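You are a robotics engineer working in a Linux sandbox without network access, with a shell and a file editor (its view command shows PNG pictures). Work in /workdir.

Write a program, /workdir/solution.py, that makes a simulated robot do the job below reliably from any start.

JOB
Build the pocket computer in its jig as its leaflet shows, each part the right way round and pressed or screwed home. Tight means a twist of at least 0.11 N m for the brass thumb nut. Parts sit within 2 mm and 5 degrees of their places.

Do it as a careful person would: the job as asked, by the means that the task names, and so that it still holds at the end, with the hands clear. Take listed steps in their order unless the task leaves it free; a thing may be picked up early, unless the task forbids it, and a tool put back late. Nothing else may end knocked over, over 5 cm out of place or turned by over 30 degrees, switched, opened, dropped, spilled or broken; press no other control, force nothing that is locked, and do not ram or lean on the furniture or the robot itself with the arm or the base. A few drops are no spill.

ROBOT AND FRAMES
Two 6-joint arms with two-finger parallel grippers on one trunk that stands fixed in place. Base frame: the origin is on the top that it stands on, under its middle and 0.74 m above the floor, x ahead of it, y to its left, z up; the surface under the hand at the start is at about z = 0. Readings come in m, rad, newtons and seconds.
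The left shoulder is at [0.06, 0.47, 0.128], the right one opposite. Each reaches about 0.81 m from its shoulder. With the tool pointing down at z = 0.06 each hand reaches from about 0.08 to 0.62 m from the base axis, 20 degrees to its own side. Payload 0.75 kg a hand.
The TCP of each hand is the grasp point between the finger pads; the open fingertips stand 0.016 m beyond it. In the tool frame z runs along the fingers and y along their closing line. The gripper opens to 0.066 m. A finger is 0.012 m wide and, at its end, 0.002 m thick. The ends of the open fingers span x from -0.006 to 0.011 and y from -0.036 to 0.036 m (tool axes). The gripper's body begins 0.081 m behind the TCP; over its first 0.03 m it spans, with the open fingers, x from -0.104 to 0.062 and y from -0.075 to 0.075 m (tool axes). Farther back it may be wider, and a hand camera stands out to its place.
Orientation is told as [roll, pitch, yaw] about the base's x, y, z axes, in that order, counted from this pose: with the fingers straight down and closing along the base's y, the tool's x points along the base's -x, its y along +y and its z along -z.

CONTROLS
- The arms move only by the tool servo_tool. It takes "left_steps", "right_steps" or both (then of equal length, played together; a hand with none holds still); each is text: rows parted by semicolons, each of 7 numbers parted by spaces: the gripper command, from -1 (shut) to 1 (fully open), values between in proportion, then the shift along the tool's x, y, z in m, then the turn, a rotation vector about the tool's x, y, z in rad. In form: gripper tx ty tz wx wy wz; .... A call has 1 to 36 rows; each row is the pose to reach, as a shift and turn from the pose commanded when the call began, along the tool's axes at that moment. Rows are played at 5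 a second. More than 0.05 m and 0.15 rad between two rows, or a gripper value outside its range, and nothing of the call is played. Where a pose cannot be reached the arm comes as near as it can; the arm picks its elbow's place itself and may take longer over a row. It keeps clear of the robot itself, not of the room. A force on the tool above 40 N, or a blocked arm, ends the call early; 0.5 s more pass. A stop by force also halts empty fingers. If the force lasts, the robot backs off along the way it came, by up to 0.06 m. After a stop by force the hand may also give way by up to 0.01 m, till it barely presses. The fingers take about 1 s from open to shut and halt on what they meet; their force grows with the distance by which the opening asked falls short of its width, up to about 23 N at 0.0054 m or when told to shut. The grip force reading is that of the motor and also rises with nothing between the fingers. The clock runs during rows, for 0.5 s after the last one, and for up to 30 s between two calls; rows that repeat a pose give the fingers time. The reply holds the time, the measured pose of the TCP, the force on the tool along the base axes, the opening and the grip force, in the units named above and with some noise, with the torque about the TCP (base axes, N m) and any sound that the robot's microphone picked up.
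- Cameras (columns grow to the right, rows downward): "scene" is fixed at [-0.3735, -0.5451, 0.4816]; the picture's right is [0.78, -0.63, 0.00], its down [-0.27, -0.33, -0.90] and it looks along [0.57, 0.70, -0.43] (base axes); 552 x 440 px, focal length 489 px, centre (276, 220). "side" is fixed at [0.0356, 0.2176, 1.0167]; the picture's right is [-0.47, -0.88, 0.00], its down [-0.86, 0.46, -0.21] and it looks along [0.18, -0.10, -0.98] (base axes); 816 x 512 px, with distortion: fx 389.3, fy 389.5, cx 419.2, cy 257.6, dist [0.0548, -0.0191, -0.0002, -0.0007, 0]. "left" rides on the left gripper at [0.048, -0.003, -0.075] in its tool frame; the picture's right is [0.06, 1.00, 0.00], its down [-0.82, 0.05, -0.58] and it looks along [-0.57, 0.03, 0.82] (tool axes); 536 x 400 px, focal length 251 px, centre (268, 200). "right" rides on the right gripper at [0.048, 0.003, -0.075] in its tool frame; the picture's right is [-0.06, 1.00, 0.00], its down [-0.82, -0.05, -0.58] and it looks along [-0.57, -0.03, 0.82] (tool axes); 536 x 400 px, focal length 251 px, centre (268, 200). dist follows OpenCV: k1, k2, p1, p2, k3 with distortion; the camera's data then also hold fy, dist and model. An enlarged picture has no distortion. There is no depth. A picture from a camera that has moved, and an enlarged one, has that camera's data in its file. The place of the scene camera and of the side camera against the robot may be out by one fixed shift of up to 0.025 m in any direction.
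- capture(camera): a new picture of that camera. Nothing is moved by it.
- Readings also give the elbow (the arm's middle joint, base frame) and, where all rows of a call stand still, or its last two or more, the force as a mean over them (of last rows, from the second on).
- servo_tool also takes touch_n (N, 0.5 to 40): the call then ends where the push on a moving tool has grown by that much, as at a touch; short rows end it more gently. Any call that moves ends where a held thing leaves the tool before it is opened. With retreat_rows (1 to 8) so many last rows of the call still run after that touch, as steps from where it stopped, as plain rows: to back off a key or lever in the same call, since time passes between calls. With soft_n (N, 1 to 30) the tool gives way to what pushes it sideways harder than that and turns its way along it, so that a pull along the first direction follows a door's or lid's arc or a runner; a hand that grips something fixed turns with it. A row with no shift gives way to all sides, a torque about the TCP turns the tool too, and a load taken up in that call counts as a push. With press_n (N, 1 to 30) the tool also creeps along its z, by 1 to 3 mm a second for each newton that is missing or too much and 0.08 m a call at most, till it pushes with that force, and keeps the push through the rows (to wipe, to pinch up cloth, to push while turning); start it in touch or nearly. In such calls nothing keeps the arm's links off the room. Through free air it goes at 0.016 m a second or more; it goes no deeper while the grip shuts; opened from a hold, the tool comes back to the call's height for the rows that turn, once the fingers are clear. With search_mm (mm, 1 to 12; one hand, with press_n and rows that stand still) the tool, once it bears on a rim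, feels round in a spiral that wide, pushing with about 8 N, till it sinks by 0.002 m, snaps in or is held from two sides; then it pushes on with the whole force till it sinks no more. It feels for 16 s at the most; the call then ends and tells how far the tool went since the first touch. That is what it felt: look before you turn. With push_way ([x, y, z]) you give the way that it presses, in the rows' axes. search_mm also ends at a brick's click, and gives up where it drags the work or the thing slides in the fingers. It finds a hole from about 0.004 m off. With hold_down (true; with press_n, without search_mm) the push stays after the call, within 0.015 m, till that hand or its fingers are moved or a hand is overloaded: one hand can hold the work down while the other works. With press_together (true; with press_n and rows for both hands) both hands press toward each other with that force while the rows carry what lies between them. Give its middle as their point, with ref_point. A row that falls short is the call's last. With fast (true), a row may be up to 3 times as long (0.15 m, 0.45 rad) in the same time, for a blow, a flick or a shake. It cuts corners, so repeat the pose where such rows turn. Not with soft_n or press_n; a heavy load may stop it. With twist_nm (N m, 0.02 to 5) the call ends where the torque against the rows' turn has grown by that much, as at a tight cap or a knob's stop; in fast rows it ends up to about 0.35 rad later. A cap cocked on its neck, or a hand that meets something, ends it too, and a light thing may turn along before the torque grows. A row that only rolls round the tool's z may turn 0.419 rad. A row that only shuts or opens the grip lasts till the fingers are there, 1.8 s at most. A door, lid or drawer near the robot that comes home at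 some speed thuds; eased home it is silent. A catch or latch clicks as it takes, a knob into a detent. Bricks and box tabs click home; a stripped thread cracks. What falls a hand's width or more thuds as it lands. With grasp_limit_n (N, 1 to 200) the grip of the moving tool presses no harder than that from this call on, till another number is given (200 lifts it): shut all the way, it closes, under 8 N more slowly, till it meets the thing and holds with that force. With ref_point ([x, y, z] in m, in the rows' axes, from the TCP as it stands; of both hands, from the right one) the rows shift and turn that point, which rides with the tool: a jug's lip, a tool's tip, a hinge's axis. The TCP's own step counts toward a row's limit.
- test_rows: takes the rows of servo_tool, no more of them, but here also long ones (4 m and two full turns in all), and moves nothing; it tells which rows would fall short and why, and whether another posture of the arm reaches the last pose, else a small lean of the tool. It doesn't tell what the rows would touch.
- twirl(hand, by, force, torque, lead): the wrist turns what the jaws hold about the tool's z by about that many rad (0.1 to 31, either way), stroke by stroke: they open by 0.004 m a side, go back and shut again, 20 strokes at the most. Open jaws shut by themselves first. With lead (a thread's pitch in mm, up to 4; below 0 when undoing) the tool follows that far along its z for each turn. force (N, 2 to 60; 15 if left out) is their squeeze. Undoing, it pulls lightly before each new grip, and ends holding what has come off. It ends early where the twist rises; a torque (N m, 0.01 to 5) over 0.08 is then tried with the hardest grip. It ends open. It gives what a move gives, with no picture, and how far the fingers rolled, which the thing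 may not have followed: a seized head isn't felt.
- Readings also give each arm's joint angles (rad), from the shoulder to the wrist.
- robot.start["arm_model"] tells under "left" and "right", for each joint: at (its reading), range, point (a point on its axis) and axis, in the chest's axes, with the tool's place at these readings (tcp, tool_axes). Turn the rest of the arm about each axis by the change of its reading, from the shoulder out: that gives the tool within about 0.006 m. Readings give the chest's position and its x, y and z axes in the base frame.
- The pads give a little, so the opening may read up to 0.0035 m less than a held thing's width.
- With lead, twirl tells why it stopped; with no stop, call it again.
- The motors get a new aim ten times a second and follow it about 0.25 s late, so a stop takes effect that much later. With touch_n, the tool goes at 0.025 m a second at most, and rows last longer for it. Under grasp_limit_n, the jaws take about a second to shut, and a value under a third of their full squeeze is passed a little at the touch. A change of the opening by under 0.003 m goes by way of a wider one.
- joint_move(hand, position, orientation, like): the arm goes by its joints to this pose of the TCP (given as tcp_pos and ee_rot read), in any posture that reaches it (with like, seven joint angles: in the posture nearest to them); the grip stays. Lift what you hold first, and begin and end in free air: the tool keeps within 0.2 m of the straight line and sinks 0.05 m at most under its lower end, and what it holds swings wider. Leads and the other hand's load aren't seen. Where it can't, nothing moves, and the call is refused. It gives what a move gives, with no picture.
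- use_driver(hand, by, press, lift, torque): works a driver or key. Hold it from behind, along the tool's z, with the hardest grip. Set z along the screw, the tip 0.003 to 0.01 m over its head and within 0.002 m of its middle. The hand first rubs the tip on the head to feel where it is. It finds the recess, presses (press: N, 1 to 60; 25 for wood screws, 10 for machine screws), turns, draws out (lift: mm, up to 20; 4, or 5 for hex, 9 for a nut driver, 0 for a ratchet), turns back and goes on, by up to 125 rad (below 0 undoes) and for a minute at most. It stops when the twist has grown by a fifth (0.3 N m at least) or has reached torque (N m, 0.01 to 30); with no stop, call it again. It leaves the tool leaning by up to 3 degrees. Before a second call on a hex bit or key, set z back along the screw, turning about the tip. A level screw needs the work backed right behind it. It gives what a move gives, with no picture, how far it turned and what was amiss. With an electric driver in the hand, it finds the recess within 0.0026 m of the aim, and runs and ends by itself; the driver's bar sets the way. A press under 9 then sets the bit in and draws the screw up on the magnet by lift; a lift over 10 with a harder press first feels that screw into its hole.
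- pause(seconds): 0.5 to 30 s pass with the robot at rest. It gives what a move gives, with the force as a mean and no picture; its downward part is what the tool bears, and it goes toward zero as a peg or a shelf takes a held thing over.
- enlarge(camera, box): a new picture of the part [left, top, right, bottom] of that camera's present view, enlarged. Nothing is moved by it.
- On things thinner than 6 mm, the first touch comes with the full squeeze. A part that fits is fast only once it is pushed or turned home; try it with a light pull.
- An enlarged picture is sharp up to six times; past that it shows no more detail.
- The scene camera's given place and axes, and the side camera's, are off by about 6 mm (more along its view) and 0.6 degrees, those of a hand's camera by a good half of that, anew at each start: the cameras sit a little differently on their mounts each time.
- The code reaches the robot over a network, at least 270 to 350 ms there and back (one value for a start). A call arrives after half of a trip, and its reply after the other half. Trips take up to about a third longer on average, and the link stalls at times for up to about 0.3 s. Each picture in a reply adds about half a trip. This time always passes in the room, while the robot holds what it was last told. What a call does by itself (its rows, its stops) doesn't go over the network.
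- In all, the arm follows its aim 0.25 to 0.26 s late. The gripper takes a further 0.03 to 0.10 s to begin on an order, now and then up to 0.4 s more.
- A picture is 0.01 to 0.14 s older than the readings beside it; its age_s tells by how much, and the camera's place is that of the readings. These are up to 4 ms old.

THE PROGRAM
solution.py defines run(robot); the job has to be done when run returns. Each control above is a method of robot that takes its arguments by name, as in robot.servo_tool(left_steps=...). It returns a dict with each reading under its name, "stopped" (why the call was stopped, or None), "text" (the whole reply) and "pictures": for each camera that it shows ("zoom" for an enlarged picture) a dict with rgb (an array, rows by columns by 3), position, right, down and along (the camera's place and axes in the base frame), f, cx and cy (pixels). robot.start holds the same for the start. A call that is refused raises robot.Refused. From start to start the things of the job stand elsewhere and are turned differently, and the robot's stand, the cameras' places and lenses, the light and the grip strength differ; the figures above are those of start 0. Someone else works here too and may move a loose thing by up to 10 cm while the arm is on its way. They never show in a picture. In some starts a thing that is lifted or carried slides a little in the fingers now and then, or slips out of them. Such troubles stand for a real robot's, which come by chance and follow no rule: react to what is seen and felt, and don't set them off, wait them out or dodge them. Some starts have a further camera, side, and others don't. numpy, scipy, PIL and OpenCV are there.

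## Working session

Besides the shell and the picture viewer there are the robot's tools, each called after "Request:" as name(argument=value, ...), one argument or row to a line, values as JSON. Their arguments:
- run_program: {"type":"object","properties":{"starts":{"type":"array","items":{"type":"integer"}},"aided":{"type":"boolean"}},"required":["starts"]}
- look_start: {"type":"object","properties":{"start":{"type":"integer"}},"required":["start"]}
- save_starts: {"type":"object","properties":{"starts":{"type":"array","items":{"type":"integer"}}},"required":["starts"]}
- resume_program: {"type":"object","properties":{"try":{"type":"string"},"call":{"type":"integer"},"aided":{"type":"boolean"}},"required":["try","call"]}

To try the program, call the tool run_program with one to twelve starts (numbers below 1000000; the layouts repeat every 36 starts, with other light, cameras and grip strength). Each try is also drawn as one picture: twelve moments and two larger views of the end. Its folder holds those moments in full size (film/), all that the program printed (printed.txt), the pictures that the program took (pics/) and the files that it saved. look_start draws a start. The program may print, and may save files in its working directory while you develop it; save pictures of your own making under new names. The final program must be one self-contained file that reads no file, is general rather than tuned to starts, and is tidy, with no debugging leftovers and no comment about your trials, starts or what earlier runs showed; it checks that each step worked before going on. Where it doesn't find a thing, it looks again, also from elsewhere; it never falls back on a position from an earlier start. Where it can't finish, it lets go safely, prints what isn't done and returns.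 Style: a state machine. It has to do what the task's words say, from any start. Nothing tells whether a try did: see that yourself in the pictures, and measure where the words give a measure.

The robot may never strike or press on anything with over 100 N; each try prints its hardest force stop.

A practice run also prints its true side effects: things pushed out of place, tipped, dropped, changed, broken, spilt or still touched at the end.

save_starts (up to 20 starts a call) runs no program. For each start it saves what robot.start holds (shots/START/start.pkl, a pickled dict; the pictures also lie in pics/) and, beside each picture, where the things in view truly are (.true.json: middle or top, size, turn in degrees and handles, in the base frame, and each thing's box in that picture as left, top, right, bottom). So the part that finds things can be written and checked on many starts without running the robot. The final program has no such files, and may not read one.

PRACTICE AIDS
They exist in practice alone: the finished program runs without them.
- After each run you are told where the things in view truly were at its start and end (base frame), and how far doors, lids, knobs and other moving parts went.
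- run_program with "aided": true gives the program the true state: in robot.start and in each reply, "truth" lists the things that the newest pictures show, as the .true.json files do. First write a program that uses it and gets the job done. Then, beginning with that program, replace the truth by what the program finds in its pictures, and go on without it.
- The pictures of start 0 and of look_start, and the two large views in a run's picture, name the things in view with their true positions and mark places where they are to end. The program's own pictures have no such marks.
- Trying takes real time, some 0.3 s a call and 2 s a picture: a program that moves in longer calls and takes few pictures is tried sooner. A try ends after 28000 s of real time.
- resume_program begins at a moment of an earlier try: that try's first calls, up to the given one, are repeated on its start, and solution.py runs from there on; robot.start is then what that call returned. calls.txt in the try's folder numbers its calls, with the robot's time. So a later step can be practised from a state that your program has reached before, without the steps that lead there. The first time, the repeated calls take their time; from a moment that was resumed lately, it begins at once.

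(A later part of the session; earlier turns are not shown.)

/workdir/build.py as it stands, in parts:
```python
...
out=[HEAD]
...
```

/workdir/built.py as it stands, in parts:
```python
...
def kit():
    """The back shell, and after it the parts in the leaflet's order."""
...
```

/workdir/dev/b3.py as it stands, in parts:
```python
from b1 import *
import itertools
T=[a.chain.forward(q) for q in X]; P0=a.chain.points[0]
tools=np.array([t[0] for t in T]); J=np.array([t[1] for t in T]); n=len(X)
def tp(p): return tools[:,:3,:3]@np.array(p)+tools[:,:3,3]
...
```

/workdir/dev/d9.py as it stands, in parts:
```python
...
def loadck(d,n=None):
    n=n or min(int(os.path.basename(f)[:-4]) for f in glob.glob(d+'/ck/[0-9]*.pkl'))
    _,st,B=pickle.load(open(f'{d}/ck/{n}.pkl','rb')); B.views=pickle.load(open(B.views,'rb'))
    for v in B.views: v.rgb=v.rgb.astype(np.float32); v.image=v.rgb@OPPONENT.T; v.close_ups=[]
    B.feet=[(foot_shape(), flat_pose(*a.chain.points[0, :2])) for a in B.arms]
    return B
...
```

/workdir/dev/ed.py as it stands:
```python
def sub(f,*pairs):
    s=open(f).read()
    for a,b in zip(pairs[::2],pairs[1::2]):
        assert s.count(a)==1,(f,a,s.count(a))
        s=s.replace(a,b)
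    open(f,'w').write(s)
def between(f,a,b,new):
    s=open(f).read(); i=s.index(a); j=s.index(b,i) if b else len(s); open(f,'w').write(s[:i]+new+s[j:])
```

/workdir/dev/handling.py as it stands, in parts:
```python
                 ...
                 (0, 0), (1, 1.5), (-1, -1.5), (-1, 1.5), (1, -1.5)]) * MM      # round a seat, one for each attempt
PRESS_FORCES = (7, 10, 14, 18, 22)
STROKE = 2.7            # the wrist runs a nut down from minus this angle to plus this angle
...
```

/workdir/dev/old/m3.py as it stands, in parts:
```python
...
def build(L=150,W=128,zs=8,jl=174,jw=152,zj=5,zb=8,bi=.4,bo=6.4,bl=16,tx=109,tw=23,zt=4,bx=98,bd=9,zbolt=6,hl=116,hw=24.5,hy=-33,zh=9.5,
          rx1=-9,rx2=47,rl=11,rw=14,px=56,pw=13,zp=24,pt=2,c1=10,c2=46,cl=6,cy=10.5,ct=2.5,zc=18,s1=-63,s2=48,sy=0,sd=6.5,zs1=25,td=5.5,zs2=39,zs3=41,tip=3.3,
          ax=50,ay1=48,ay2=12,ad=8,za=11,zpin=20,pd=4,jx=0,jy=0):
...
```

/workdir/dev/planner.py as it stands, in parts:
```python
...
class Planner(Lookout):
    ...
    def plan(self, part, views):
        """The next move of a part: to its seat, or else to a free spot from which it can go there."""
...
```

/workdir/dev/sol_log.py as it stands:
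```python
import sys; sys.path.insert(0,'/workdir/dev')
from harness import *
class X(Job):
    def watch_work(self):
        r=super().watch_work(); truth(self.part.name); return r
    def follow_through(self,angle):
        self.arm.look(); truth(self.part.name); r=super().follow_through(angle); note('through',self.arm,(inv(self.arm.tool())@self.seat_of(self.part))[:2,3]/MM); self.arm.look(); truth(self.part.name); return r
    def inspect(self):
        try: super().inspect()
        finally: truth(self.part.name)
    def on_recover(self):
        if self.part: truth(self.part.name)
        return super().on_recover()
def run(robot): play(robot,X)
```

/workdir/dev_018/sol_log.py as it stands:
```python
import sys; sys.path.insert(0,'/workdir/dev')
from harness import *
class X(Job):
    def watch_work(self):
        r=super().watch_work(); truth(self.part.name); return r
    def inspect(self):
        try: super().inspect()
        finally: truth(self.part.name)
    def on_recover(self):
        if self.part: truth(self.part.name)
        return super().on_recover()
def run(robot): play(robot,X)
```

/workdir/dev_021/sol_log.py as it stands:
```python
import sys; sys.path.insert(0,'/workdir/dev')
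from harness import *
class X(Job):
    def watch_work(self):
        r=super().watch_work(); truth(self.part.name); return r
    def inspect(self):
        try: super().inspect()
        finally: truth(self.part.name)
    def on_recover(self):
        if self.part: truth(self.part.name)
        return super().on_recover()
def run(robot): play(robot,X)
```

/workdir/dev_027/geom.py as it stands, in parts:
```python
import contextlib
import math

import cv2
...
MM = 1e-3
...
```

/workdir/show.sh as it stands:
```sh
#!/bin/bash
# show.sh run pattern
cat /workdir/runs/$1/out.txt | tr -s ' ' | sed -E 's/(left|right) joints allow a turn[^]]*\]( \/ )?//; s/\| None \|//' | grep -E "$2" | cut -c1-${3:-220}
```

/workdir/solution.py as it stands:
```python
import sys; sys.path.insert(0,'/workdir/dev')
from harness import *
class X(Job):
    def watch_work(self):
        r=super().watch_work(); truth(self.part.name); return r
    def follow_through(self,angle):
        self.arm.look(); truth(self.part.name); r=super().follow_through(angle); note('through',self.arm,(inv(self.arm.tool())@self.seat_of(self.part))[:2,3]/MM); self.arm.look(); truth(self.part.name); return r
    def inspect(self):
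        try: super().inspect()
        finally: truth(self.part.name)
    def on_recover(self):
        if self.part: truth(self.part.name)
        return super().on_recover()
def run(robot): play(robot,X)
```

```bash
cd /workdir/dev; python - <<'E'
from ed import *
sub('handling.py','PRESS_FORCES = (7, 10, 14, 18, 22)','PRESS_FORCES = (7, 10, 14, 18)')
sub('geom.py','import math\n','import itertools\nimport math\n')
sub('../build.py','import math\n','import itertools\nimport math\n')
E
cat > p2.py <<'E'
from d9 import *
for n in sys.argv[2:]:
    B=loadck('/workdir/runs/'+sys.argv[1],int(n))
    for p,q in zip([B.shell]+B.parts,kit()):
        for k,v in q.__dict__.items():
            if k not in('place','doubt','built_in','base'): setattr(p,k,v)
    part=B.part; t=time.time()
    for k in range(3):
        m=B.plan(part,B.views)
        print(n,part.name,m.arm.hand,m.hold.tilt,'lifts',m.hold.lifts,'cost %.2f'%m.cost,m.relay,m.source[:3,3]/MM,m.target[:3,3]/MM,'%.1fs'%(time.time()-t),flush=True)
        if not m.relay: break
        part.place=m.target
E
python p2.py 028_start1029 52 117 185 214 254
grep -h "HEARD.*snap" -B1 ../runs/02[5-8]_*/out.txt | grep -c push; python - <<'E'
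import glob,re,collections
C=collections.defaultdict(collections.Counter)
for f in glob.glob('/workdir/runs/02[1-8]_*/out.txt'):
    part=None; pend=False; st=None
    for l in open(f):
        m=re.match(r'#\d+ STATE State\.(\w+) (.*)',l)
        if m: st,part=m.group(1),m.group(2).strip()
        if 'HEARD' in l and 'snap' in l: pend=True; continue
        if pend:
            m=re.match(r'#\d+ push (\d+)',l); C[part,st][m.group(1) if m else 'other']+=1; pend=False
for k,v in sorted(C.items()): print(k,dict(v))
E
```

```text
52 main board right 30 lifts False cost 11.42 True [  89.99 -304.85   -1.9 ] [  67.49 -265.88   -1.9 ] 1.2s
52 main board right 0 lifts True cost 0.00 False [  67.49 -265.88   -1.9 ] [281.43   1.97  12.9 ] 1.3s
117 main board right 30 lifts False cost 9.64 True [  96.39 -303.75   -1.  ] [  73.89 -264.77   -1.  ] 1.6s
117 main board right 0 lifts True cost 0.00 False [  73.89 -264.77   -1.  ] [281.43   1.97  12.9 ] 1.7s
185 main board right 10 lifts True cost 6.20 False [ 106.04 -297.29   -1.11] [281.43   1.97  12.9 ] 1.0s
214 main board right 10 lifts True cost 4.39 False [ 108.49 -294.49   -0.83] [281.43   1.97  12.9 ] 0.5s
254 processor module right 10 lifts True cost 4.01 True [ 543.37 -225.4    -0.42] [132. -64.   0.] 1.4s
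254 processor module left 0 lifts True cost 0.00 False [132. -64.   0.] [277.82  28.88  15.25] 1.5s
164
('copper heat sink', 'INSERT') {'4': 46, '7': 3}
('copper heat sink', 'PRESS') {'4': 1}
('keyboard unit', 'INSERT') {'4': 38, '7': 8}
('lithium cell', 'INSERT') {'4': 21, '7': 54, '10': 18, '14': 4, '18': 1}
('processor module', 'INSERT') {'4': 39, '7': 8}
('processor module', 'PRESS') {'4': 2}
('screen unit', 'INSERT') {'4': 29, '7': 15, '10': 1}
('screen unit', 'PRESS') {'4': 1}
```

```bash
cd /workdir; ls resume.txt 2>/dev/null; cp dev/sol_log.py solution.py; python build.py
```

```text
/workdir/built.py 2194 lines; longest 120 over 120: 0
```

Request:
run_program(
  starts=[1029,3045,3081,1023,2035,3027,3034,3037,3051,3059,3029,3028],
  aided=true,
)

```text
start 1029: the program ran to its end; ended at 441 s after 203 calls; force stops 0; side effects: none; picture: runs/029_start1029/film.png
truly, at the start (base frame, m): main board middle [0.084, -0.309, 0.005], turned 160.0 degrees; round speaker middle [0.227, -0.149, 0.006], turned -162.0 degrees; middle frame middle [0.148, 0.271, 0.012], turned -40.0 degrees; processor module middle [0.537, -0.225, 0.004], turned 69.0 degrees; copper heat sink middle [0.279, 0.126, 0.005], turned -8.0 degrees; lithium cell middle [0.432, -0.065, 0.009], turned 157.0 degrees; lithium cell middle [0.122, 0.004, 0.009], turned 87.0 degrees; brass thumb nut middle [0.303, -0.115, 0.006], turned -47.0 degrees; brass thumb nut middle [0.139, -0.229, 0.006], turned -57.0 degrees; screen unit middle [0.385, 0.291, 0.006], turned -129.0 degrees; keyboard unit middle [0.371, -0.248, 0.006], turned -81.0 degrees; back shell middle [0.245, 0.0, 0.023], turned -90.0 degrees; pocket computer leaflet middle [0.578, 0.039,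 0.133], turned -89.0 degrees; black banana plug middle [0.305, -0.483, 0.006], turned -1.0 degrees; yellow banana plug middle [0.241, -0.458, 0.006], turned -1.0 degrees; red banana plug middle [0.175, -0.438, 0.006], turned -1.0 degrees
truly, at the end (base frame, m): main board middle [0.086, -0.364, 0.005], turned 160.0 degrees; round speaker middle [0.227, -0.149, 0.006], turned -162.0 degrees; middle frame middle [0.148, 0.271, 0.012], turned -40.0 degrees; processor module middle [0.537, -0.225, 0.004], turned 69.0 degrees; copper heat sink middle [0.279, 0.126, 0.005], turned -8.0 degrees; lithium cell middle [0.432, -0.065, 0.009], turned 157.0 degrees; lithium cell middle [0.122, 0.004, 0.009], turned 87.0 degrees; brass thumb nut middle [0.303, -0.115, 0.006], turned -47.0 degrees; brass thumb nut middle [0.139, -0.229, 0.006], turned -57.0 degrees; screen unit middle [0.385, 0.291, 0.006], turned -129.0 degrees; keyboard unit middle [0.371, -0.248, 0.006], turned -81.0 degrees; red banana plug middle [0.175, -0.438, 0.006], turned -1.0 degrees; yellow banana plug middle [0.241, -0.458, 0.006], turned -1.0 degrees; black banana plug middle [0.305, -0.483, 0.006], turned -1.0 degrees; scorched board middle [0.25, 0.605, 0.008], turned -97.0 degrees; green banana plug middle [0.274, -0.628, 0.006], turned -1.0 degrees
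Not done: main board, processor module, copper heat sink, round speaker, lithium cell, lithium cell, middle frame, brass thumb nut, brass thumb nut, screen unit, keyboard unit (no hand can take the main board).

start 3045: the program ran to its end; ended at 1495 s after 807 calls; force stops 0; side effects: none; picture: runs/029_start3045/film.png
truly, at the start (base frame, m): main board middle [0.084, -0.309, 0.005], turned 160.0 degrees; round speaker middle [0.227, -0.149, 0.006], turned -162.0 degrees; middle frame middle [0.148, 0.271, 0.012], turned -40.0 degrees; processor module middle [0.537, -0.225, 0.004], turned 69.0 degrees; copper heat sink middle [0.279, 0.126, 0.005], turned -8.0 degrees; lithium cell middle [0.432, -0.065, 0.009], turned 157.0 degrees; lithium cell middle [0.122, 0.004, 0.009], turned 87.0 degrees; brass thumb nut middle [0.303, -0.115, 0.006], turned -47.0 degrees; brass thumb nut middle [0.139, -0.229, 0.006], turned -57.0 degrees; screen unit middle [0.385, 0.291, 0.006], turned -129.0 degrees; keyboard unit middle [0.371, -0.248, 0.006], turned -81.0 degrees; back shell middle [0.245, 0.0, 0.023], turned -90.0 degrees; pocket computer leaflet middle [0.578, 0.039, 0.133], turned -89.0 degrees; yellow banana plug middle [0.241, -0.458, 0.006], turned -1.0 degrees; black banana plug middle [0.305, -0.483, 0.006], turned -1.0 degrees; red banana plug middle [0.175, -0.438, 0.006], turned -1.0 degrees
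truly, at the end (base frame, m): main board middle [0.274, 0.0, 0.018], turned -90.0 degrees; round speaker middle [0.271, -0.029, 0.021], turned 107.0 degrees; middle frame middle [0.245, 0.0, 0.02], turned -90.0 degrees; processor module middle [0.271, 0.028, 0.019], turned -90.0 degrees; copper heat sink middle [0.271, 0.028, 0.026], turned -180.0 degrees; lithium cell middle [0.212, -0.027, 0.021], turned -90.0 degrees; lithium cell middle [0.212, 0.029, 0.02], turned -90.0 degrees; brass thumb nut middle [0.245, -0.047, 0.037], turned -170.0 degrees; brass thumb nut middle [0.245, 0.063, 0.037], turned -178.0 degrees; screen unit middle [0.281, 0.001, 0.034], turned -90.0 degrees; keyboard unit middle [0.209, 0.0, 0.034], turned -90.0 degrees; yellow banana plug middle [0.241, -0.458, 0.006], turned -1.0 degrees; red banana plug middle [0.175, -0.438, 0.006], turned -1.0 degrees; black banana plug middle [0.305, -0.483, 0.006], turned -1.0 degrees; scorched board middle [0.25, 0.605, 0.008], turned -97.0 degrees; green banana plug middle [0.274, -0.628, 0.006], turned -1.0 degrees
All parts are built in.

start 3081: the program ran to its end; ended at 2597 s after 1507 calls; force stops 1, the hardest at 40 N; side effects: none; picture: runs/029_start3081/film.png
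truly, at the start (base frame, m): main board middle [0.084, -0.309, 0.005], turned 160.0 degrees; round speaker middle [0.227, -0.149, 0.006], turned -162.0 degrees; middle frame middle [0.148, 0.271, 0.012], turned -40.0 degrees; processor module middle [0.537, -0.225, 0.004], turned 69.0 degrees; copper heat sink middle [0.279, 0.126, 0.005], turned -8.0 degrees; lithium cell middle [0.432, -0.065, 0.009], turned 157.0 degrees; lithium cell middle [0.122, 0.004, 0.009], turned 87.0 degrees; brass thumb nut middle [0.303, -0.115, 0.006], turned -47.0 degrees; brass thumb nut middle [0.139, -0.229, 0.006], turned -57.0 degrees; screen unit middle [0.385, 0.291, 0.006], turned -129.0 degrees; keyboard unit middle [0.371, -0.248, 0.006], turned -81.0 degrees; back shell middle [0.245, 0.0, 0.023], turned -90.0 degrees; pocket computer leaflet middle [0.578, 0.039, 0.133], turned -89.0 degrees; yellow banana plug middle [0.241, -0.458, 0.006], turned -1.0 degrees; black banana plug middle [0.305, -0.483, 0.006], turned -1.0 degrees; red banana plug middle [0.175, -0.438, 0.006], turned -1.0 degrees
truly, at the end (base frame, m): main board middle [0.275, 0.0, 0.018], turned -90.0 degrees; round speaker middle [0.271, -0.03, 0.021], turned 107.0 degrees; middle frame middle [0.244, 0.0, 0.02], turned -90.0 degrees; processor module middle [0.271, 0.028, 0.022], turned 160.0 degrees; copper heat sink middle [0.271, 0.028, 0.029], turned 70.0 degrees; lithium cell middle [0.212, -0.028, 0.02], turned -90.0 degrees; lithium cell middle [0.212, 0.028, 0.02], turned -90.0 degrees; brass thumb nut middle [0.245, -0.048, 0.037], turned -169.0 degrees; brass thumb nut middle [0.245, 0.062, 0.037], turned -180.0 degrees; screen unit middle [0.28, -0.001, 0.036], turned -90.0 degrees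; keyboard unit middle [0.371, -0.248, 0.006], turned -81.0 degrees; yellow banana plug middle [0.241, -0.458, 0.006], turned -1.0 degrees; red banana plug middle [0.175, -0.438, 0.006], turned -1.0 degrees; black banana plug middle [0.305, -0.483, 0.006], turned -1.0 degrees; scorched board middle [0.25, 0.605, 0.008], turned -97.0 degrees; green banana plug middle [0.274, -0.628, 0.006], turned -1.0 degrees
Not done: screen unit, keyboard unit (the catch of the screen unit does not shut).
Not sure: a catch was heard to open while the copper heat sink went in, and not to shut again.

start 1023: the program ran to its end; ended at 1341 s after 756 calls; force stops 0; side effects: none; picture: runs/029_start1023/film.png
truly, at the start (base frame, m): main board middle [0.082, -0.275, 0.005], turned -119.0 degrees; round speaker middle [0.186, -0.358, 0.006], turned 158.0 degrees; middle frame middle [0.14, 0.269, 0.012], turned -24.0 degrees; processor module middle [0.205, -0.192, 0.004], turned 42.0 degrees; copper heat sink middle [0.322, -0.306, 0.005], turned 29.0 degrees; lithium cell middle [0.128, -0.035, 0.009], turned 149.0 degrees; lithium cell middle [0.367, -0.104, 0.011], turned 114.0 degrees; brass thumb nut middle [0.448, -0.144, 0.006], turned 52.0 degrees; brass thumb nut middle [0.193, -0.311, 0.006], turned -20.0 degrees; screen unit middle [0.396, 0.189, 0.006], turned -98.0 degrees; keyboard unit middle [0.44, -0.335, 0.006], turned 179.0 degrees; black banana plug middle [0.305, -0.483, 0.006], turned -1.0 degrees; yellow banana plug middle [0.241, -0.458, 0.006], turned -1.0 degrees; scorched board middle [0.25, 0.605, 0.008], turned -97.0 degrees; red banana plug middle [0.175, -0.438, 0.006], turned -1.0 degrees; dock leaflet middle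 [0.449, 0.745, 0.133], turned -90.0 degrees
truly, at the end (base frame, m): main board middle [0.275, 0.0, 0.018], turned -90.0 degrees; round speaker middle [0.272, -0.03, 0.021], turned 128.0 degrees; middle frame middle [0.245, 0.0, 0.02], turned -90.0 degrees; processor module middle [0.272, 0.028, 0.019], turned -90.0 degrees; copper heat sink middle [0.272, 0.028, 0.026], turned -90.0 degrees; lithium cell middle [0.212, -0.028, 0.02], turned -90.0 degrees; lithium cell middle [0.212, 0.028, 0.021], turned -90.0 degrees; brass thumb nut middle [0.245, -0.048, 0.037], turned 123.0 degrees; brass thumb nut middle [0.245, 0.062, 0.037], turned -147.0 degrees; screen unit middle [0.281, 0.0, 0.034], turned -90.0 degrees; keyboard unit middle [0.209, 0.0, 0.034], turned -90.0 degrees; yellow banana plug middle [0.241, -0.458, 0.006], turned -1.0 degrees; red banana plug middle [0.175, -0.438, 0.006], turned -1.0 degrees; black banana plug middle [0.305, -0.483, 0.006], turned -1.0 degrees; scorched board middle [0.25, 0.605, 0.008], turned -97.0 degrees; green banana plug middle [0.274, -0.628, 0.006], turned -1.0 degrees
All parts are built in.

start 2035: the program ran to its end; ended at 1300 s after 752 calls; force stops 0; side effects: none; picture: runs/029_start2035/film.png
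truly, at the start (base frame, m): main board middle [0.185, -0.183, 0.005], turned -30.0 degrees; round speaker middle [0.14, -0.27, 0.006], turned -40.0 degrees; middle frame middle [0.205, 0.302, 0.012], turned 75.0 degrees; processor module middle [0.109, 0.111, 0.004], turned -55.0 degrees; copper heat sink middle [0.003, -0.221, 0.005], turned -47.0 degrees; lithium cell middle [0.431, 0.046, 0.009], turned 153.0 degrees; lithium cell middle [0.436, -0.031, 0.009], turned -90.0 degrees; brass thumb nut middle [0.274, -0.242, 0.006], turned 126.0 degrees; brass thumb nut middle [0.449, -0.219, 0.006], turned 152.0 degrees; screen unit middle [0.396, 0.242, 0.006], turned 97.0 degrees; keyboard unit middle [0.367, -0.207, 0.006], turned -86.0 degrees; back shell middle [0.245, 0.0, 0.023], turned -90.0 degrees; black banana plug middle [0.305, -0.483, 0.006], turned -1.0 degrees; yellow banana plug middle [0.241, -0.458, 0.006], turned -1.0 degrees; pocket computer leaflet middle [0.582, -0.028, 0.133], turned -92.0 degrees; red banana plug middle [0.175, -0.438, 0.006], turned -1.0 degrees
truly, at the end (base frame, m): main board middle [0.276, 0.0, 0.018], turned -90.0 degrees; round speaker middle [0.273, -0.03, 0.021], turned -131.0 degrees; middle frame middle [0.245, 0.0, 0.02], turned -90.0 degrees; processor module middle [0.273, 0.028, 0.019], turned -89.0 degrees; copper heat sink middle [0.273, 0.028, 0.026], turned 180.0 degrees; lithium cell middle [0.212, 0.028, 0.021], turned -91.0 degrees; lithium cell middle [0.212, -0.028, 0.02], turned -90.0 degrees; brass thumb nut middle [0.245, -0.048, 0.037], turned 10.0 degrees; brass thumb nut middle [0.245, 0.062, 0.037], turned -130.0 degrees; screen unit middle [0.281, 0.0, 0.034], turned -90.0 degrees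; keyboard unit middle [0.209, 0.0, 0.034], turned -90.0 degrees; yellow banana plug middle [0.241, -0.458, 0.006], turned -1.0 degrees; red banana plug middle [0.175, -0.438, 0.006], turned -1.0 degrees; black banana plug middle [0.305, -0.483, 0.006], turned -1.0 degrees; scorched board middle [0.25, 0.605, 0.008], turned -97.0 degrees; green banana plug middle [0.274, -0.628, 0.006], turned -1.0 degrees
All parts are built in.

start 3027: the program ran to its end; ended at 2113 s after 1241 calls; force stops 0; side effects: none; picture: runs/029_start3027/film.png
truly, at the start (base frame, m): main board middle [0.131, -0.161, 0.005], turned -19.0 degrees; round speaker middle [0.236, -0.187, 0.006], turned 71.0 degrees; middle frame middle [0.229, 0.319, 0.012], turned 7.0 degrees; processor module middle [0.227, -0.255, 0.004], turned 98.0 degrees; copper heat sink middle [0.427, 0.017, 0.005], turned -149.0 degrees; lithium cell middle [0.152, -0.04, 0.009], turned -33.0 degrees; lithium cell middle [0.354, 0.183, 0.011], turned -19.0 degrees; brass thumb nut middle [0.155, 0.015, 0.006], turned -68.0 degrees; brass thumb nut middle [0.141, -0.3, 0.006], turned 130.0 degrees; screen unit middle [0.404, 0.386, 0.006], turned 87.0 degrees; keyboard unit middle [0.355, -0.108, 0.006], turned -68.0 degrees; pocket computer leaflet middle [0.56, 0.154, 0.133], turned -90.0 degrees; back shell middle [0.245, 0.1, 0.023], turned -90.0 degrees; yellow banana plug middle [0.241, -0.358, 0.006], turned -1.0 degrees; black banana plug middle [0.305, -0.383, 0.006], turned -1.0 degrees; red banana plug middle [0.175, -0.338, 0.006], turned -1.0 degrees
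truly, at the end (base frame, m): main board middle [0.274, 0.1, 0.018], turned -90.0 degrees; round speaker middle [0.271, 0.071, 0.021], turned -19.0 degrees; middle frame middle [0.244, 0.1, 0.02], turned -90.0 degrees; processor module middle [0.271, 0.128, 0.019], turned -90.0 degrees; copper heat sink middle [0.271, 0.128, 0.026], turned 90.0 degrees; lithium cell middle [0.212, 0.072, 0.02], turned -90.0 degrees; lithium cell middle [0.212, 0.128, 0.02], turned -91.0 degrees; brass thumb nut middle [0.245, 0.052, 0.037], turned 176.0 degrees; brass thumb nut middle [0.245, 0.162, 0.037], turned -7.0 degrees; screen unit middle [0.28, 0.1, 0.034], turned -90.0 degrees; keyboard unit middle [0.355, -0.108, 0.006], turned -68.0 degrees; yellow banana plug middle [0.241, -0.358, 0.006], turned -1.0 degrees; black banana plug middle [0.305, -0.383, 0.006], turned -1.0 degrees; red banana plug middle [0.175, -0.338, 0.006], turned -1.0 degrees; green banana plug middle [0.274, -0.528, 0.006], turned -1.0 degrees; blue banana plug middle [0.208, -0.538, 0.006], turned -1.0 degrees
Not done: screen unit, keyboard unit (the catch of the screen unit does not shut).

start 3034: the program ran to its end; ended at 1450 s after 823 calls; force stops 0; side effects: none; picture: runs/029_start3034/film.png
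truly, at the start (base frame, m): main board middle [0.263, -0.191, 0.005], turned 169.0 degrees; round speaker middle [0.11, -0.222, 0.006], turned 12.0 degrees; middle frame middle [0.195, 0.252, 0.012], turned 61.0 degrees; processor module middle [0.212, -0.36, 0.004], turned -173.0 degrees; copper heat sink middle [0.308, -0.398, 0.005], turned -5.0 degrees; lithium cell middle [0.395, 0.084, 0.011], turned 26.0 degrees; lithium cell middle [0.118, 0.073, 0.009], turned -20.0 degrees; brass thumb nut middle [0.304, -0.263, 0.006], turned 169.0 degrees; brass thumb nut middle [0.234, -0.402, 0.006], turned -105.0 degrees; screen unit middle [0.5, 0.257, 0.006], turned -92.0 degrees; keyboard unit middle [0.406, -0.225, 0.006], turned -77.0 degrees; black banana plug middle [0.305, -0.483, 0.006], turned -1.0 degrees; yellow banana plug middle [0.241, -0.458, 0.006], turned -1.0 degrees; red banana plug middle [0.175, -0.438, 0.006], turned -1.0 degrees; scorched board middle [0.25, 0.605, 0.008], turned -97.0 degrees; dock leaflet middle [0.449, 0.745, 0.133], turned -90.0 degrees
truly, at the end (base frame, m): main board middle [0.275, 0.0, 0.018], turned -90.0 degrees; round speaker middle [0.272, -0.03, 0.021], turned -79.0 degrees; middle frame middle [0.244, 0.0, 0.02], turned -90.0 degrees; processor module middle [0.272, 0.028, 0.019], turned -90.0 degrees; copper heat sink middle [0.272, 0.028, 0.026], turned 180.0 degrees; lithium cell middle [0.212, 0.028, 0.021], turned -90.0 degrees; lithium cell middle [0.212, -0.028, 0.02], turned -90.0 degrees; brass thumb nut middle [0.245, 0.062, 0.037], turned 53.0 degrees; brass thumb nut middle [0.245, -0.048, 0.037], turned 135.0 degrees; screen unit middle [0.28, 0.0, 0.034], turned -90.0 degrees; keyboard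 unit middle [0.208, 0.0, 0.034], turned -90.0 degrees; yellow banana plug middle [0.241, -0.458, 0.006], turned -1.0 degrees; red banana plug middle [0.175, -0.438, 0.006], turned -1.0 degrees; black banana plug middle [0.305, -0.483, 0.006], turned -1.0 degrees; scorched board middle [0.25, 0.605, 0.008], turned -97.0 degrees; green banana plug middle [0.274, -0.628, 0.006], turned -1.0 degrees
All parts are built in.

start 3037: the program ran to its end; ended at 1373 s after 754 calls; force stops 0; side effects: none; picture: runs/029_start3037/film.png
truly, at the start (base frame, m): main board middle [0.208, -0.177, 0.005], turned -98.0 degrees; round speaker middle [0.11, -0.201, 0.006], turned -8.0 degrees; middle frame middle [0.198, 0.27, 0.012], turned -16.0 degrees; processor module middle [0.331, -0.349, 0.004], turned 152.0 degrees; copper heat sink middle [0.074, -0.283, 0.005], turned -37.0 degrees; lithium cell middle [0.418, -0.054, 0.009], turned -128.0 degrees; lithium cell middle [0.419, 0.326, 0.009], turned -73.0 degrees; brass thumb nut middle [0.184, -0.262, 0.006], turned 175.0 degrees; brass thumb nut middle [0.305, -0.126, 0.006], turned 33.0 degrees; screen unit middle [0.365, 0.201, 0.006], turned 102.0 degrees; keyboard unit middle [0.389, -0.22, 0.006], turned -103.0 degrees; back shell middle [0.245, 0.0, 0.023], turned -90.0 degrees; pocket computer leaflet middle [0.566, -0.006, 0.133], turned -88.0 degrees; yellow banana plug middle [0.241, -0.458, 0.006], turned -1.0 degrees; black banana plug middle [0.305, -0.483, 0.006], turned -1.0 degrees; red banana plug middle [0.175, -0.438, 0.006], turned -1.0 degrees
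truly, at the end (base frame, m): main board middle [0.275, 0.0, 0.018], turned -90.0 degrees; round speaker middle [0.272, -0.03, 0.021], turned -99.0 degrees; middle frame middle [0.245, 0.0, 0.02], turned -90.0 degrees; processor module middle [0.272, 0.028, 0.019], turned -90.0 degrees; copper heat sink middle [0.272, 0.028, 0.026], turned -180.0 degrees; lithium cell middle [0.212, 0.028, 0.021], turned -90.0 degrees; lithium cell middle [0.212, -0.028, 0.02], turned -90.0 degrees; brass thumb nut middle [0.245, 0.062, 0.037], turned -9.0 degrees; brass thumb nut middle [0.245, -0.048, 0.037], turned -94.0 degrees; screen unit middle [0.281, 0.0, 0.034], turned -90.0 degrees; keyboard unit middle [0.209, 0.0, 0.034], turned -90.0 degrees; yellow banana plug middle [0.241, -0.458, 0.006], turned -1.0 degrees; red banana plug middle [0.175, -0.438, 0.006], turned -1.0 degrees; black banana plug middle [0.305, -0.483, 0.006], turned -1.0 degrees; scorched board middle [0.25, 0.605, 0.008], turned -97.0 degrees; green banana plug middle [0.274, -0.628, 0.006], turned -1.0 degrees
All parts are built in.

start 3051: the program ran to its end; ended at 1657 s after 914 calls; force stops 0; side effects: none; picture: runs/029_start3051/film.png
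truly, at the start (base frame, m): main board middle [0.355, -0.184, 0.005], turned 87.0 degrees; round speaker middle [0.207, -0.365, 0.006], turned 65.0 degrees; middle frame middle [0.224, 0.235, 0.012], turned -132.0 degrees; processor module middle [0.082, -0.173, 0.004], turned 43.0 degrees; copper heat sink middle [0.185, -0.253, 0.005], turned -71.0 degrees; lithium cell middle [0.274, -0.161, 0.009], turned 122.0 degrees; lithium cell middle [0.413, -0.088, 0.009], turned 0.0 degrees; brass thumb nut middle [0.183, -0.194, 0.006], turned 6.0 degrees; brass thumb nut middle [0.124, -0.054, 0.006], turned -33.0 degrees; screen unit middle [0.41, 0.274, 0.006], turned 48.0 degrees; keyboard unit middle [0.371, -0.342, 0.006], turned -78.0 degrees; back shell middle [0.245, 0.0, 0.023], turned -90.0 degrees; pocket computer leaflet middle [0.573, -0.06, 0.133], turned -89.0 degrees; yellow banana plug middle [0.241, -0.458, 0.006], turned -1.0 degrees; black banana plug middle [0.305, -0.483, 0.006], turned -1.0 degrees; red banana plug middle [0.175, -0.438, 0.006], turned -1.0 degrees
truly, at the end (base frame, m): main board middle [0.275, 0.0, 0.018], turned -90.0 degrees; round speaker middle [0.271, -0.03, 0.021], turned 60.0 degrees; middle frame middle [0.245, -0.001, 0.02], turned -90.0 degrees; processor module middle [0.272, 0.028, 0.019], turned -90.0 degrees; copper heat sink middle [0.272, 0.028, 0.026], turned 90.0 degrees; lithium cell middle [0.212, 0.028, 0.02], turned -90.0 degrees; lithium cell middle [0.212, -0.028, 0.021], turned -90.0 degrees; brass thumb nut middle [0.245, 0.062, 0.037], turned -112.0 degrees; brass thumb nut middle [0.245, -0.048, 0.037], turned 162.0 degrees; screen unit middle [0.281, -0.001, 0.034], turned -90.0 degrees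; keyboard unit middle [0.208, -0.001, 0.034], turned -90.0 degrees; yellow banana plug middle [0.241, -0.458, 0.006], turned -1.0 degrees; red banana plug middle [0.175, -0.438, 0.006], turned -1.0 degrees; black banana plug middle [0.305, -0.483, 0.006], turned -1.0 degrees; scorched board middle [0.25, 0.605, 0.008], turned -97.0 degrees; green banana plug middle [0.274, -0.628, 0.006], turned -1.0 degrees
All parts are built in.

start 3059: the program ran to its end; ended at 1402 s after 763 calls; force stops 0; side effects: none; picture: runs/029_start3059/film.png
truly, at the start (base frame, m): main board middle [-0.008, -0.27, 0.005], turned 180.0 degrees; round speaker middle [0.25, -0.401, 0.006], turned -152.0 degrees; middle frame middle [0.144, 0.291, 0.012], turned 113.0 degrees; processor module middle [0.422, 0.055, 0.004], turned -85.0 degrees; copper heat sink middle [0.217, -0.17, 0.005], turned 23.0 degrees; lithium cell middle [0.485, 0.286, 0.009], turned -12.0 degrees; lithium cell middle [0.347, -0.135, 0.009], turned 137.0 degrees; brass thumb nut middle [0.135, -0.134, 0.006], turned -43.0 degrees; brass thumb nut middle [0.121, -0.039, 0.006], turned 170.0 degrees; screen unit middle [0.357, 0.183, 0.006], turned 176.0 degrees; keyboard unit middle [0.36, -0.267, 0.006], turned 159.0 degrees; back shell middle [0.245, 0.0, 0.023], turned -90.0 degrees; pocket computer leaflet middle [0.574, -0.005, 0.133], turned -87.0 degrees; black banana plug middle [0.305, -0.483, 0.006], turned -1.0 degrees; yellow banana plug middle [0.241, -0.458, 0.006], turned -1.0 degrees; red banana plug middle [0.175, -0.438, 0.006], turned -1.0 degrees
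truly, at the end (base frame, m): main board middle [0.275, 0.0, 0.018], turned -90.0 degrees; round speaker middle [0.271, -0.03, 0.021], turned 118.0 degrees; middle frame middle [0.244, 0.0, 0.02], turned -90.0 degrees; processor module middle [0.272, 0.028, 0.019], turned -89.0 degrees; copper heat sink middle [0.272, 0.028, 0.026], turned -90.0 degrees; lithium cell middle [0.212, -0.028, 0.02], turned -90.0 degrees; lithium cell middle [0.212, 0.028, 0.021], turned -90.0 degrees; brass thumb nut middle [0.245, 0.062, 0.037], turned -166.0 degrees; brass thumb nut middle [0.245, -0.048, 0.037], turned 42.0 degrees; screen unit middle [0.281, 0.0, 0.034], turned -90.0 degrees; keyboard unit middle [0.208, 0.0, 0.034], turned -90.0 degrees; yellow banana plug middle [0.241, -0.458, 0.006], turned -1.0 degrees; red banana plug middle [0.175, -0.438, 0.006], turned -1.0 degrees; black banana plug middle [0.305, -0.483, 0.006], turned -1.0 degrees; scorched board middle [0.25, 0.605, 0.008], turned -97.0 degrees; green banana plug middle [0.274, -0.628, 0.006], turned -1.0 degrees
All parts are built in.

start 3029: the program ran to its end; ended at 1321 s after 745 calls; force stops 0; side effects: none; picture: runs/029_start3029/film.png
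truly, at the start (base frame, m): main board middle [0.153, -0.163, 0.005], turned -15.0 degrees; round speaker middle [0.242, -0.248, 0.006], turned 8.0 degrees; middle frame middle [0.169, 0.242, 0.012], turned 95.0 degrees; processor module middle [0.271, -0.167, 0.004], turned -100.0 degrees; copper heat sink middle [0.026, -0.203, 0.005], turned -73.0 degrees; lithium cell middle [0.288, -0.246, 0.009], turned -88.0 degrees; lithium cell middle [0.445, -0.036, 0.009], turned -76.0 degrees; brass thumb nut middle [0.331, -0.161, 0.006], turned -101.0 degrees; brass thumb nut middle [0.197, -0.26, 0.006], turned -19.0 degrees; screen unit middle [0.401, 0.267, 0.006], turned 61.0 degrees; keyboard unit middle [0.372, -0.318, 0.006], turned 106.0 degrees; yellow banana plug middle [0.241, -0.458, 0.006], turned -1.0 degrees; red banana plug middle [0.175, -0.438, 0.006], turned -1.0 degrees; black banana plug middle [0.305, -0.483, 0.006], turned -1.0 degrees; scorched board middle [0.25, 0.605, 0.008], turned -97.0 degrees; dock leaflet middle [0.448, 0.745, 0.133], turned -90.0 degrees
truly, at the end (base frame, m): main board middle [0.274, 0.001, 0.018], turned -90.0 degrees; round speaker middle [0.272, -0.03, 0.021], turned -81.0 degrees; middle frame middle [0.244, 0.0, 0.02], turned -90.0 degrees; processor module middle [0.271, 0.029, 0.019], turned -90.0 degrees; copper heat sink middle [0.271, 0.029, 0.026], turned 180.0 degrees; lithium cell middle [0.212, 0.029, 0.021], turned -90.0 degrees; lithium cell middle [0.212, -0.027, 0.02], turned -90.0 degrees; brass thumb nut middle [0.245, -0.047, 0.037], turned 138.0 degrees; brass thumb nut middle [0.245, 0.063, 0.037], turned -138.0 degrees; screen unit middle [0.281, 0.0, 0.034], turned -90.0 degrees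; keyboard unit middle [0.208, 0.0, 0.034], turned -90.0 degrees; yellow banana plug middle [0.241, -0.458, 0.006], turned -1.0 degrees; red banana plug middle [0.175, -0.438, 0.006], turned -1.0 degrees; black banana plug middle [0.305, -0.483, 0.006], turned -1.0 degrees; scorched board middle [0.25, 0.605, 0.008], turned -97.0 degrees; green banana plug middle [0.274, -0.628, 0.006], turned -1.0 degrees
All parts are built in.

start 3028: the program ran to its end; ended at 1322 s after 752 calls; force stops 0; side effects: none; picture: runs/029_start3028/film.png
truly, at the start (base frame, m): main board middle [0.115, -0.191, 0.005], turned -13.0 degrees; round speaker middle [0.175, -0.114, 0.006], turned -158.0 degrees; middle frame middle [0.168, 0.192, 0.012], turned -81.0 degrees; processor module middle [0.163, -0.341, 0.004], turned -159.0 degrees; copper heat sink middle [0.437, -0.221, 0.005], turned -58.0 degrees; lithium cell middle [0.52, 0.255, 0.009], turned 30.0 degrees; lithium cell middle [0.439, 0.051, 0.009], turned -74.0 degrees; brass thumb nut middle [0.267, -0.138, 0.006], turned 3.0 degrees; brass thumb nut middle [0.347, -0.053, 0.006], turned -33.0 degrees; screen unit middle [0.376, 0.224, 0.006], turned -82.0 degrees; keyboard unit middle [0.366, -0.194, 0.006], turned -93.0 degrees; back shell middle [0.245, 0.0, 0.023], turned -90.0 degrees; pocket computer leaflet middle [0.574, 0.002, 0.133], turned -89.0 degrees; black banana plug middle [0.305, -0.483, 0.006], turned -1.0 degrees; yellow banana plug middle [0.241, -0.458, 0.006], turned -1.0 degrees; red banana plug middle [0.175, -0.438, 0.006], turned -1.0 degrees
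truly, at the end (base frame, m): main board middle [0.275, 0.0, 0.018], turned -90.0 degrees; round speaker middle [0.272, -0.03, 0.021], turned 113.0 degrees; middle frame middle [0.245, 0.0, 0.02], turned -90.0 degrees; processor module middle [0.272, 0.028, 0.019], turned -90.0 degrees; copper heat sink middle [0.272, 0.028, 0.026], turned 90.0 degrees; lithium cell middle [0.212, -0.028, 0.02], turned -90.0 degrees; lithium cell middle [0.212, 0.028, 0.02], turned -90.0 degrees; brass thumb nut middle [0.245, 0.062, 0.037], turned -119.0 degrees; brass thumb nut middle [0.245, -0.048, 0.037], turned 82.0 degrees; screen unit middle [0.281, 0.0, 0.034], turned -90.0 degrees; keyboard unit middle [0.209, 0.0, 0.034], turned -90.0 degrees; yellow banana plug middle [0.241, -0.458, 0.006], turned -1.0 degrees; red banana plug middle [0.175, -0.438, 0.006], turned -1.0 degrees; black banana plug middle [0.305, -0.483, 0.006], turned -1.0 degrees; scorched board middle [0.25, 0.605, 0.008], turned -97.0 degrees; green banana plug middle [0.274, -0.628, 0.006], turned -1.0 degrees
All parts are built in.
```

```bash
cd /workdir; ./show.sh 029_start1029 '.' 210 | awk '/STATE State.PLAN main/{f=1} f' | head -70
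```

```text
#52 STATE State.PLAN main board 
#54 plan right 30 11.18 True [ 89.41 -304.54 -1.72] [ 66.91 -265.57 -1.72] 
#54 STATE State.TAKE main board 
#56 follow main board [0.87 s0.90 n308 l0.84 v1.00 f1.0] [ 1.68 0.96 -0.59 -0.01 -0.44 0.29] o012
#58 follow main board [0.84 s0.85 n390 l0.84 v0.88 f1.0] [ 0.2 0.57 -0.59 0.47 0.56 -0.02] o013
#60 push 4 [-0.79 0.93 -3.1 -0.28 -0.73 0.45] F[-1. 2. 3.] Mz -0.08 w60.1 
#61 push 4 [-0.81 0.86 -3.1 -0.27 -0.61 0.35] F[-0. -3. 11.] Mz -0.03 w59.9 
#62 push 7 [-0.94 0.89 -3.06 -0.29 -0.62 0.65] F[ 2. -2. 15.] Mz 0.11 w60.1 
#63 felt 2.25 4.18 
#64 follow main board [0.67 s0.58 n395 l0.77 v0.75 f1.0] [-0.09 0.39 -0.29 0.21 0.28 0.22] o014
#64 take miss [-2.64 1.36 -1.74 -0.18 -0.91 1.04] 
#66 push 4 [-1.01 3.07 -3.2 -0.81 -0.77 0.35] F[ 1. -3. 2.] Mz -0.07 w60.1 
#67 push 4 [-2.14 2.79 -2.27 -0.85 -0.89 0.5 ] F[ 0. -3. 6.] Mz 0.02 w59.7 
#68 push 4 [-2.36 2.62 -2.12 -0.55 -0.51 0.62] F[-1. -5. 13.] Mz 0.05 w59.4 
#69 push 7 [-2.74 2.89 -2.08 -0.46 -0.32 1.21] F[ 1. -5. 19.] Mz 0.03 w59.5 
#70 felt 0.40 4.18 
#71 follow main board [0.70 s0.61 n369 l0.80 v0.75 f1.0] [ 0.1 0.29 -0.22 0.19 0.31 -0.44] o015
#71 take miss [-3.12 4.32 -2.06 -0.21 -0.53 1.04] 
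#73 push 4 [-1.59 1.57 -2.74 0. -0.85 0.31] F[ 1. -0. 2.] Mz 0.13 w60.1 
#74 push 4 [-2.15 1.63 -2.15 -0.06 -0.84 0.42] F[ 0. -2. 8.] Mz 0.18 w59.9 
#75 push 4 [-2.21 1.44 -2.18 -0.16 -0.72 0.42] F[-0. -4. 12.] Mz 0.18 w59.5 
#76 push 7 [-2.43 1.51 -2.18 -0.26 -0.61 0.77] F[ 1. -5. 18.] Mz 0.21 w59.8 
#77 felt 0.64 4.46 
#78 follow main board [0.66 s0.56 n393 l0.79 v0.74 f1.0] [-0.16 -0.36 -0.29 0.24 0.24 0.21] o016
#78 take miss [-3.06 2.8 -2.04 -0.14 -0.74 0.94] 
#80 push 4 [-1.32 2.42 -1.88 -0.78 -1.01 0.54] F[ 1. -1. 3.] Mz 0.08 w60.1 
#81 push 4 [-1.38 2.02 -1.79 -0.71 -0.89 0.45] F[-1. -5. 13.] Mz 0.1 w59.4 
#82 push 7 [-1.44 2.16 -1.81 -0.76 -0.78 0.55] F[ 1. -6. 19.] Mz 0.08 w59.4 
#83 felt 0.81 4.89 
#84 follow main board [0.60 s0.44 n397 l0.81 v0.76 f1.0] [ 0.41 -0.03 -0.18 0.2 0.21 -0.02] o017
#84 take miss [-1.79 3.4 -1.3 -0.6 -0.83 0.67] 
#85 closed 48.90 
#86 gripped main board [0.76 s0.72 n356 l0.81 v0.74 f1.0] [-1.51 3.45 -1.52 -0.17 0.87 0.08] o018
#86 STATE State.RELAY main board 
#91 STATE State.PLAN main board 
#91 plan right 0 0.00 False [ 65.28 -270.41 1.95] [280.84 2.3 12.9 ] 
#94 jig [0.00 s0.98 n474 l0.00 v0.00 f0.0] [ 0.33 -0.12 -0.13 0.18 0.31 0.13] o019
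#94 base back shell [0.00 s0.98 n311 l0.00 v0.00 f0.0] [ 0.01 -0.01 0. -0. 0. 0.01] o020
#94 STATE State.TAKE main board 
#97 follow main board [0.06 s0.02 n358 l0.20 v0.94 f1.0] [-3.49 -0.57 -0.01 -0.01 0.01 0.8 ] o021
#97 SETBACK the main board is not where it was 
#97 STATE State.RECOVER main board 
#97 truth [('in board', [0.086, -0.364, 0.005], [0.0, 0.009], 160.0, 0)] 
#101 STATE State.FIND main board 
#103 discover main board [0.20 s0.12 n56 l0.39 v1.00 f0.0] [ 381.02 -441.82 -0.88] o022
#103 discover main board [0.11 s0.07 n248 l0.19 v1.00 f0.0] [ 66.08 -293.88 3.55] o023
#105 discover main board [0.23 s0.16 n55 l0.40 v1.00 f0.0] [ 339.64 -439.42 -0.45] o024
#105 discover main board [0.20 s0.16 n142 l0.29 v0.98 f0.0] [ 47.6 -332.34 2.82] o025
#108 discover main board [0.21 s0.16 n187 l0.35 v0.97 f0.0] [ 44.26 -325.33 0.95] o026
#108 discover main board [0.19 s0.13 n172 l0.35 v0.97 f0.0] [ 43.23 -323.01 6.07] o027
#108 STATE State.SURVEY main board 
#157 discover middle frame [0.93 s0.96 n357 l0.91 v0.76 f1.0] [153.87 273.79 -1.78] o028
#157 discover screen unit [0.97 s0.99 n135 l0.94 v0.75 f1.0] [390.96 293.98 -2.32] o029
#157 discover keyboard unit [0.96 s0.98 n344 l0.93 v1.00 f1.0] [ 378.76 -247.71 -1.9 ] o030
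#157 discover main board [0.79 s0.81 n156 l0.77 v0.74 f1.0] [ 92.37 -360.8 -0.74] o031
#157 discover processor module [0.97 s1.00 n73 l0.95 v0.98 f1.0] [ 544. -224.55 -1.79] o032
#157 discover lithium cell [0.97 s1.00 n47 l0.95 v1.00 f1.0] [128.7 6.22 -2.37] o033
#157 discover lithium cell [0.93 s0.91 n44 l0.95 v1.00 f1.0] [438.86 -65.08 -0.7 ] o034
#157 discover copper heat sink [0.81 s0.76 n58 l0.87 v1.00 f1.0] [285.27 127.64 -1.31] o035
#157 discover round speaker [1.00 s1.00 n53 l0.99 v1.00 f1.0] [ 233.19 -147.17 -1.17] o036
#157 discover brass thumb nut [0.93 s1.00 n18 l0.87 v1.00 f1.0] [ 307.02 -111.19 1.75] o037
#157 discover brass thumb nut [0.91 s1.00 n17 l0.82 v1.00 f1.0] [ 143.25 -224.05 0.03] o038
#157 STATE State.PLAN main board 
#157 SETBACK no hand can take the main board 
#157 STATE State.RECOVER main board 
#157 truth [('in board', [0.086, -0.364, 0.005], [0.0, 0.009], 160.0, 0)] 
#161 STATE State.FIND main board 
#163 discover main board [0.12 s0.07 n72 l0.19 v0.91 f1.0] [ 199.33 -137.95 3.69] o039
#163 discover main board [0.77 s0.83 n156 l0.72 v0.66 f1.0] [ 91.69 -360.92 -0.16] o040
#163 STATE State.PLAN main board 
```

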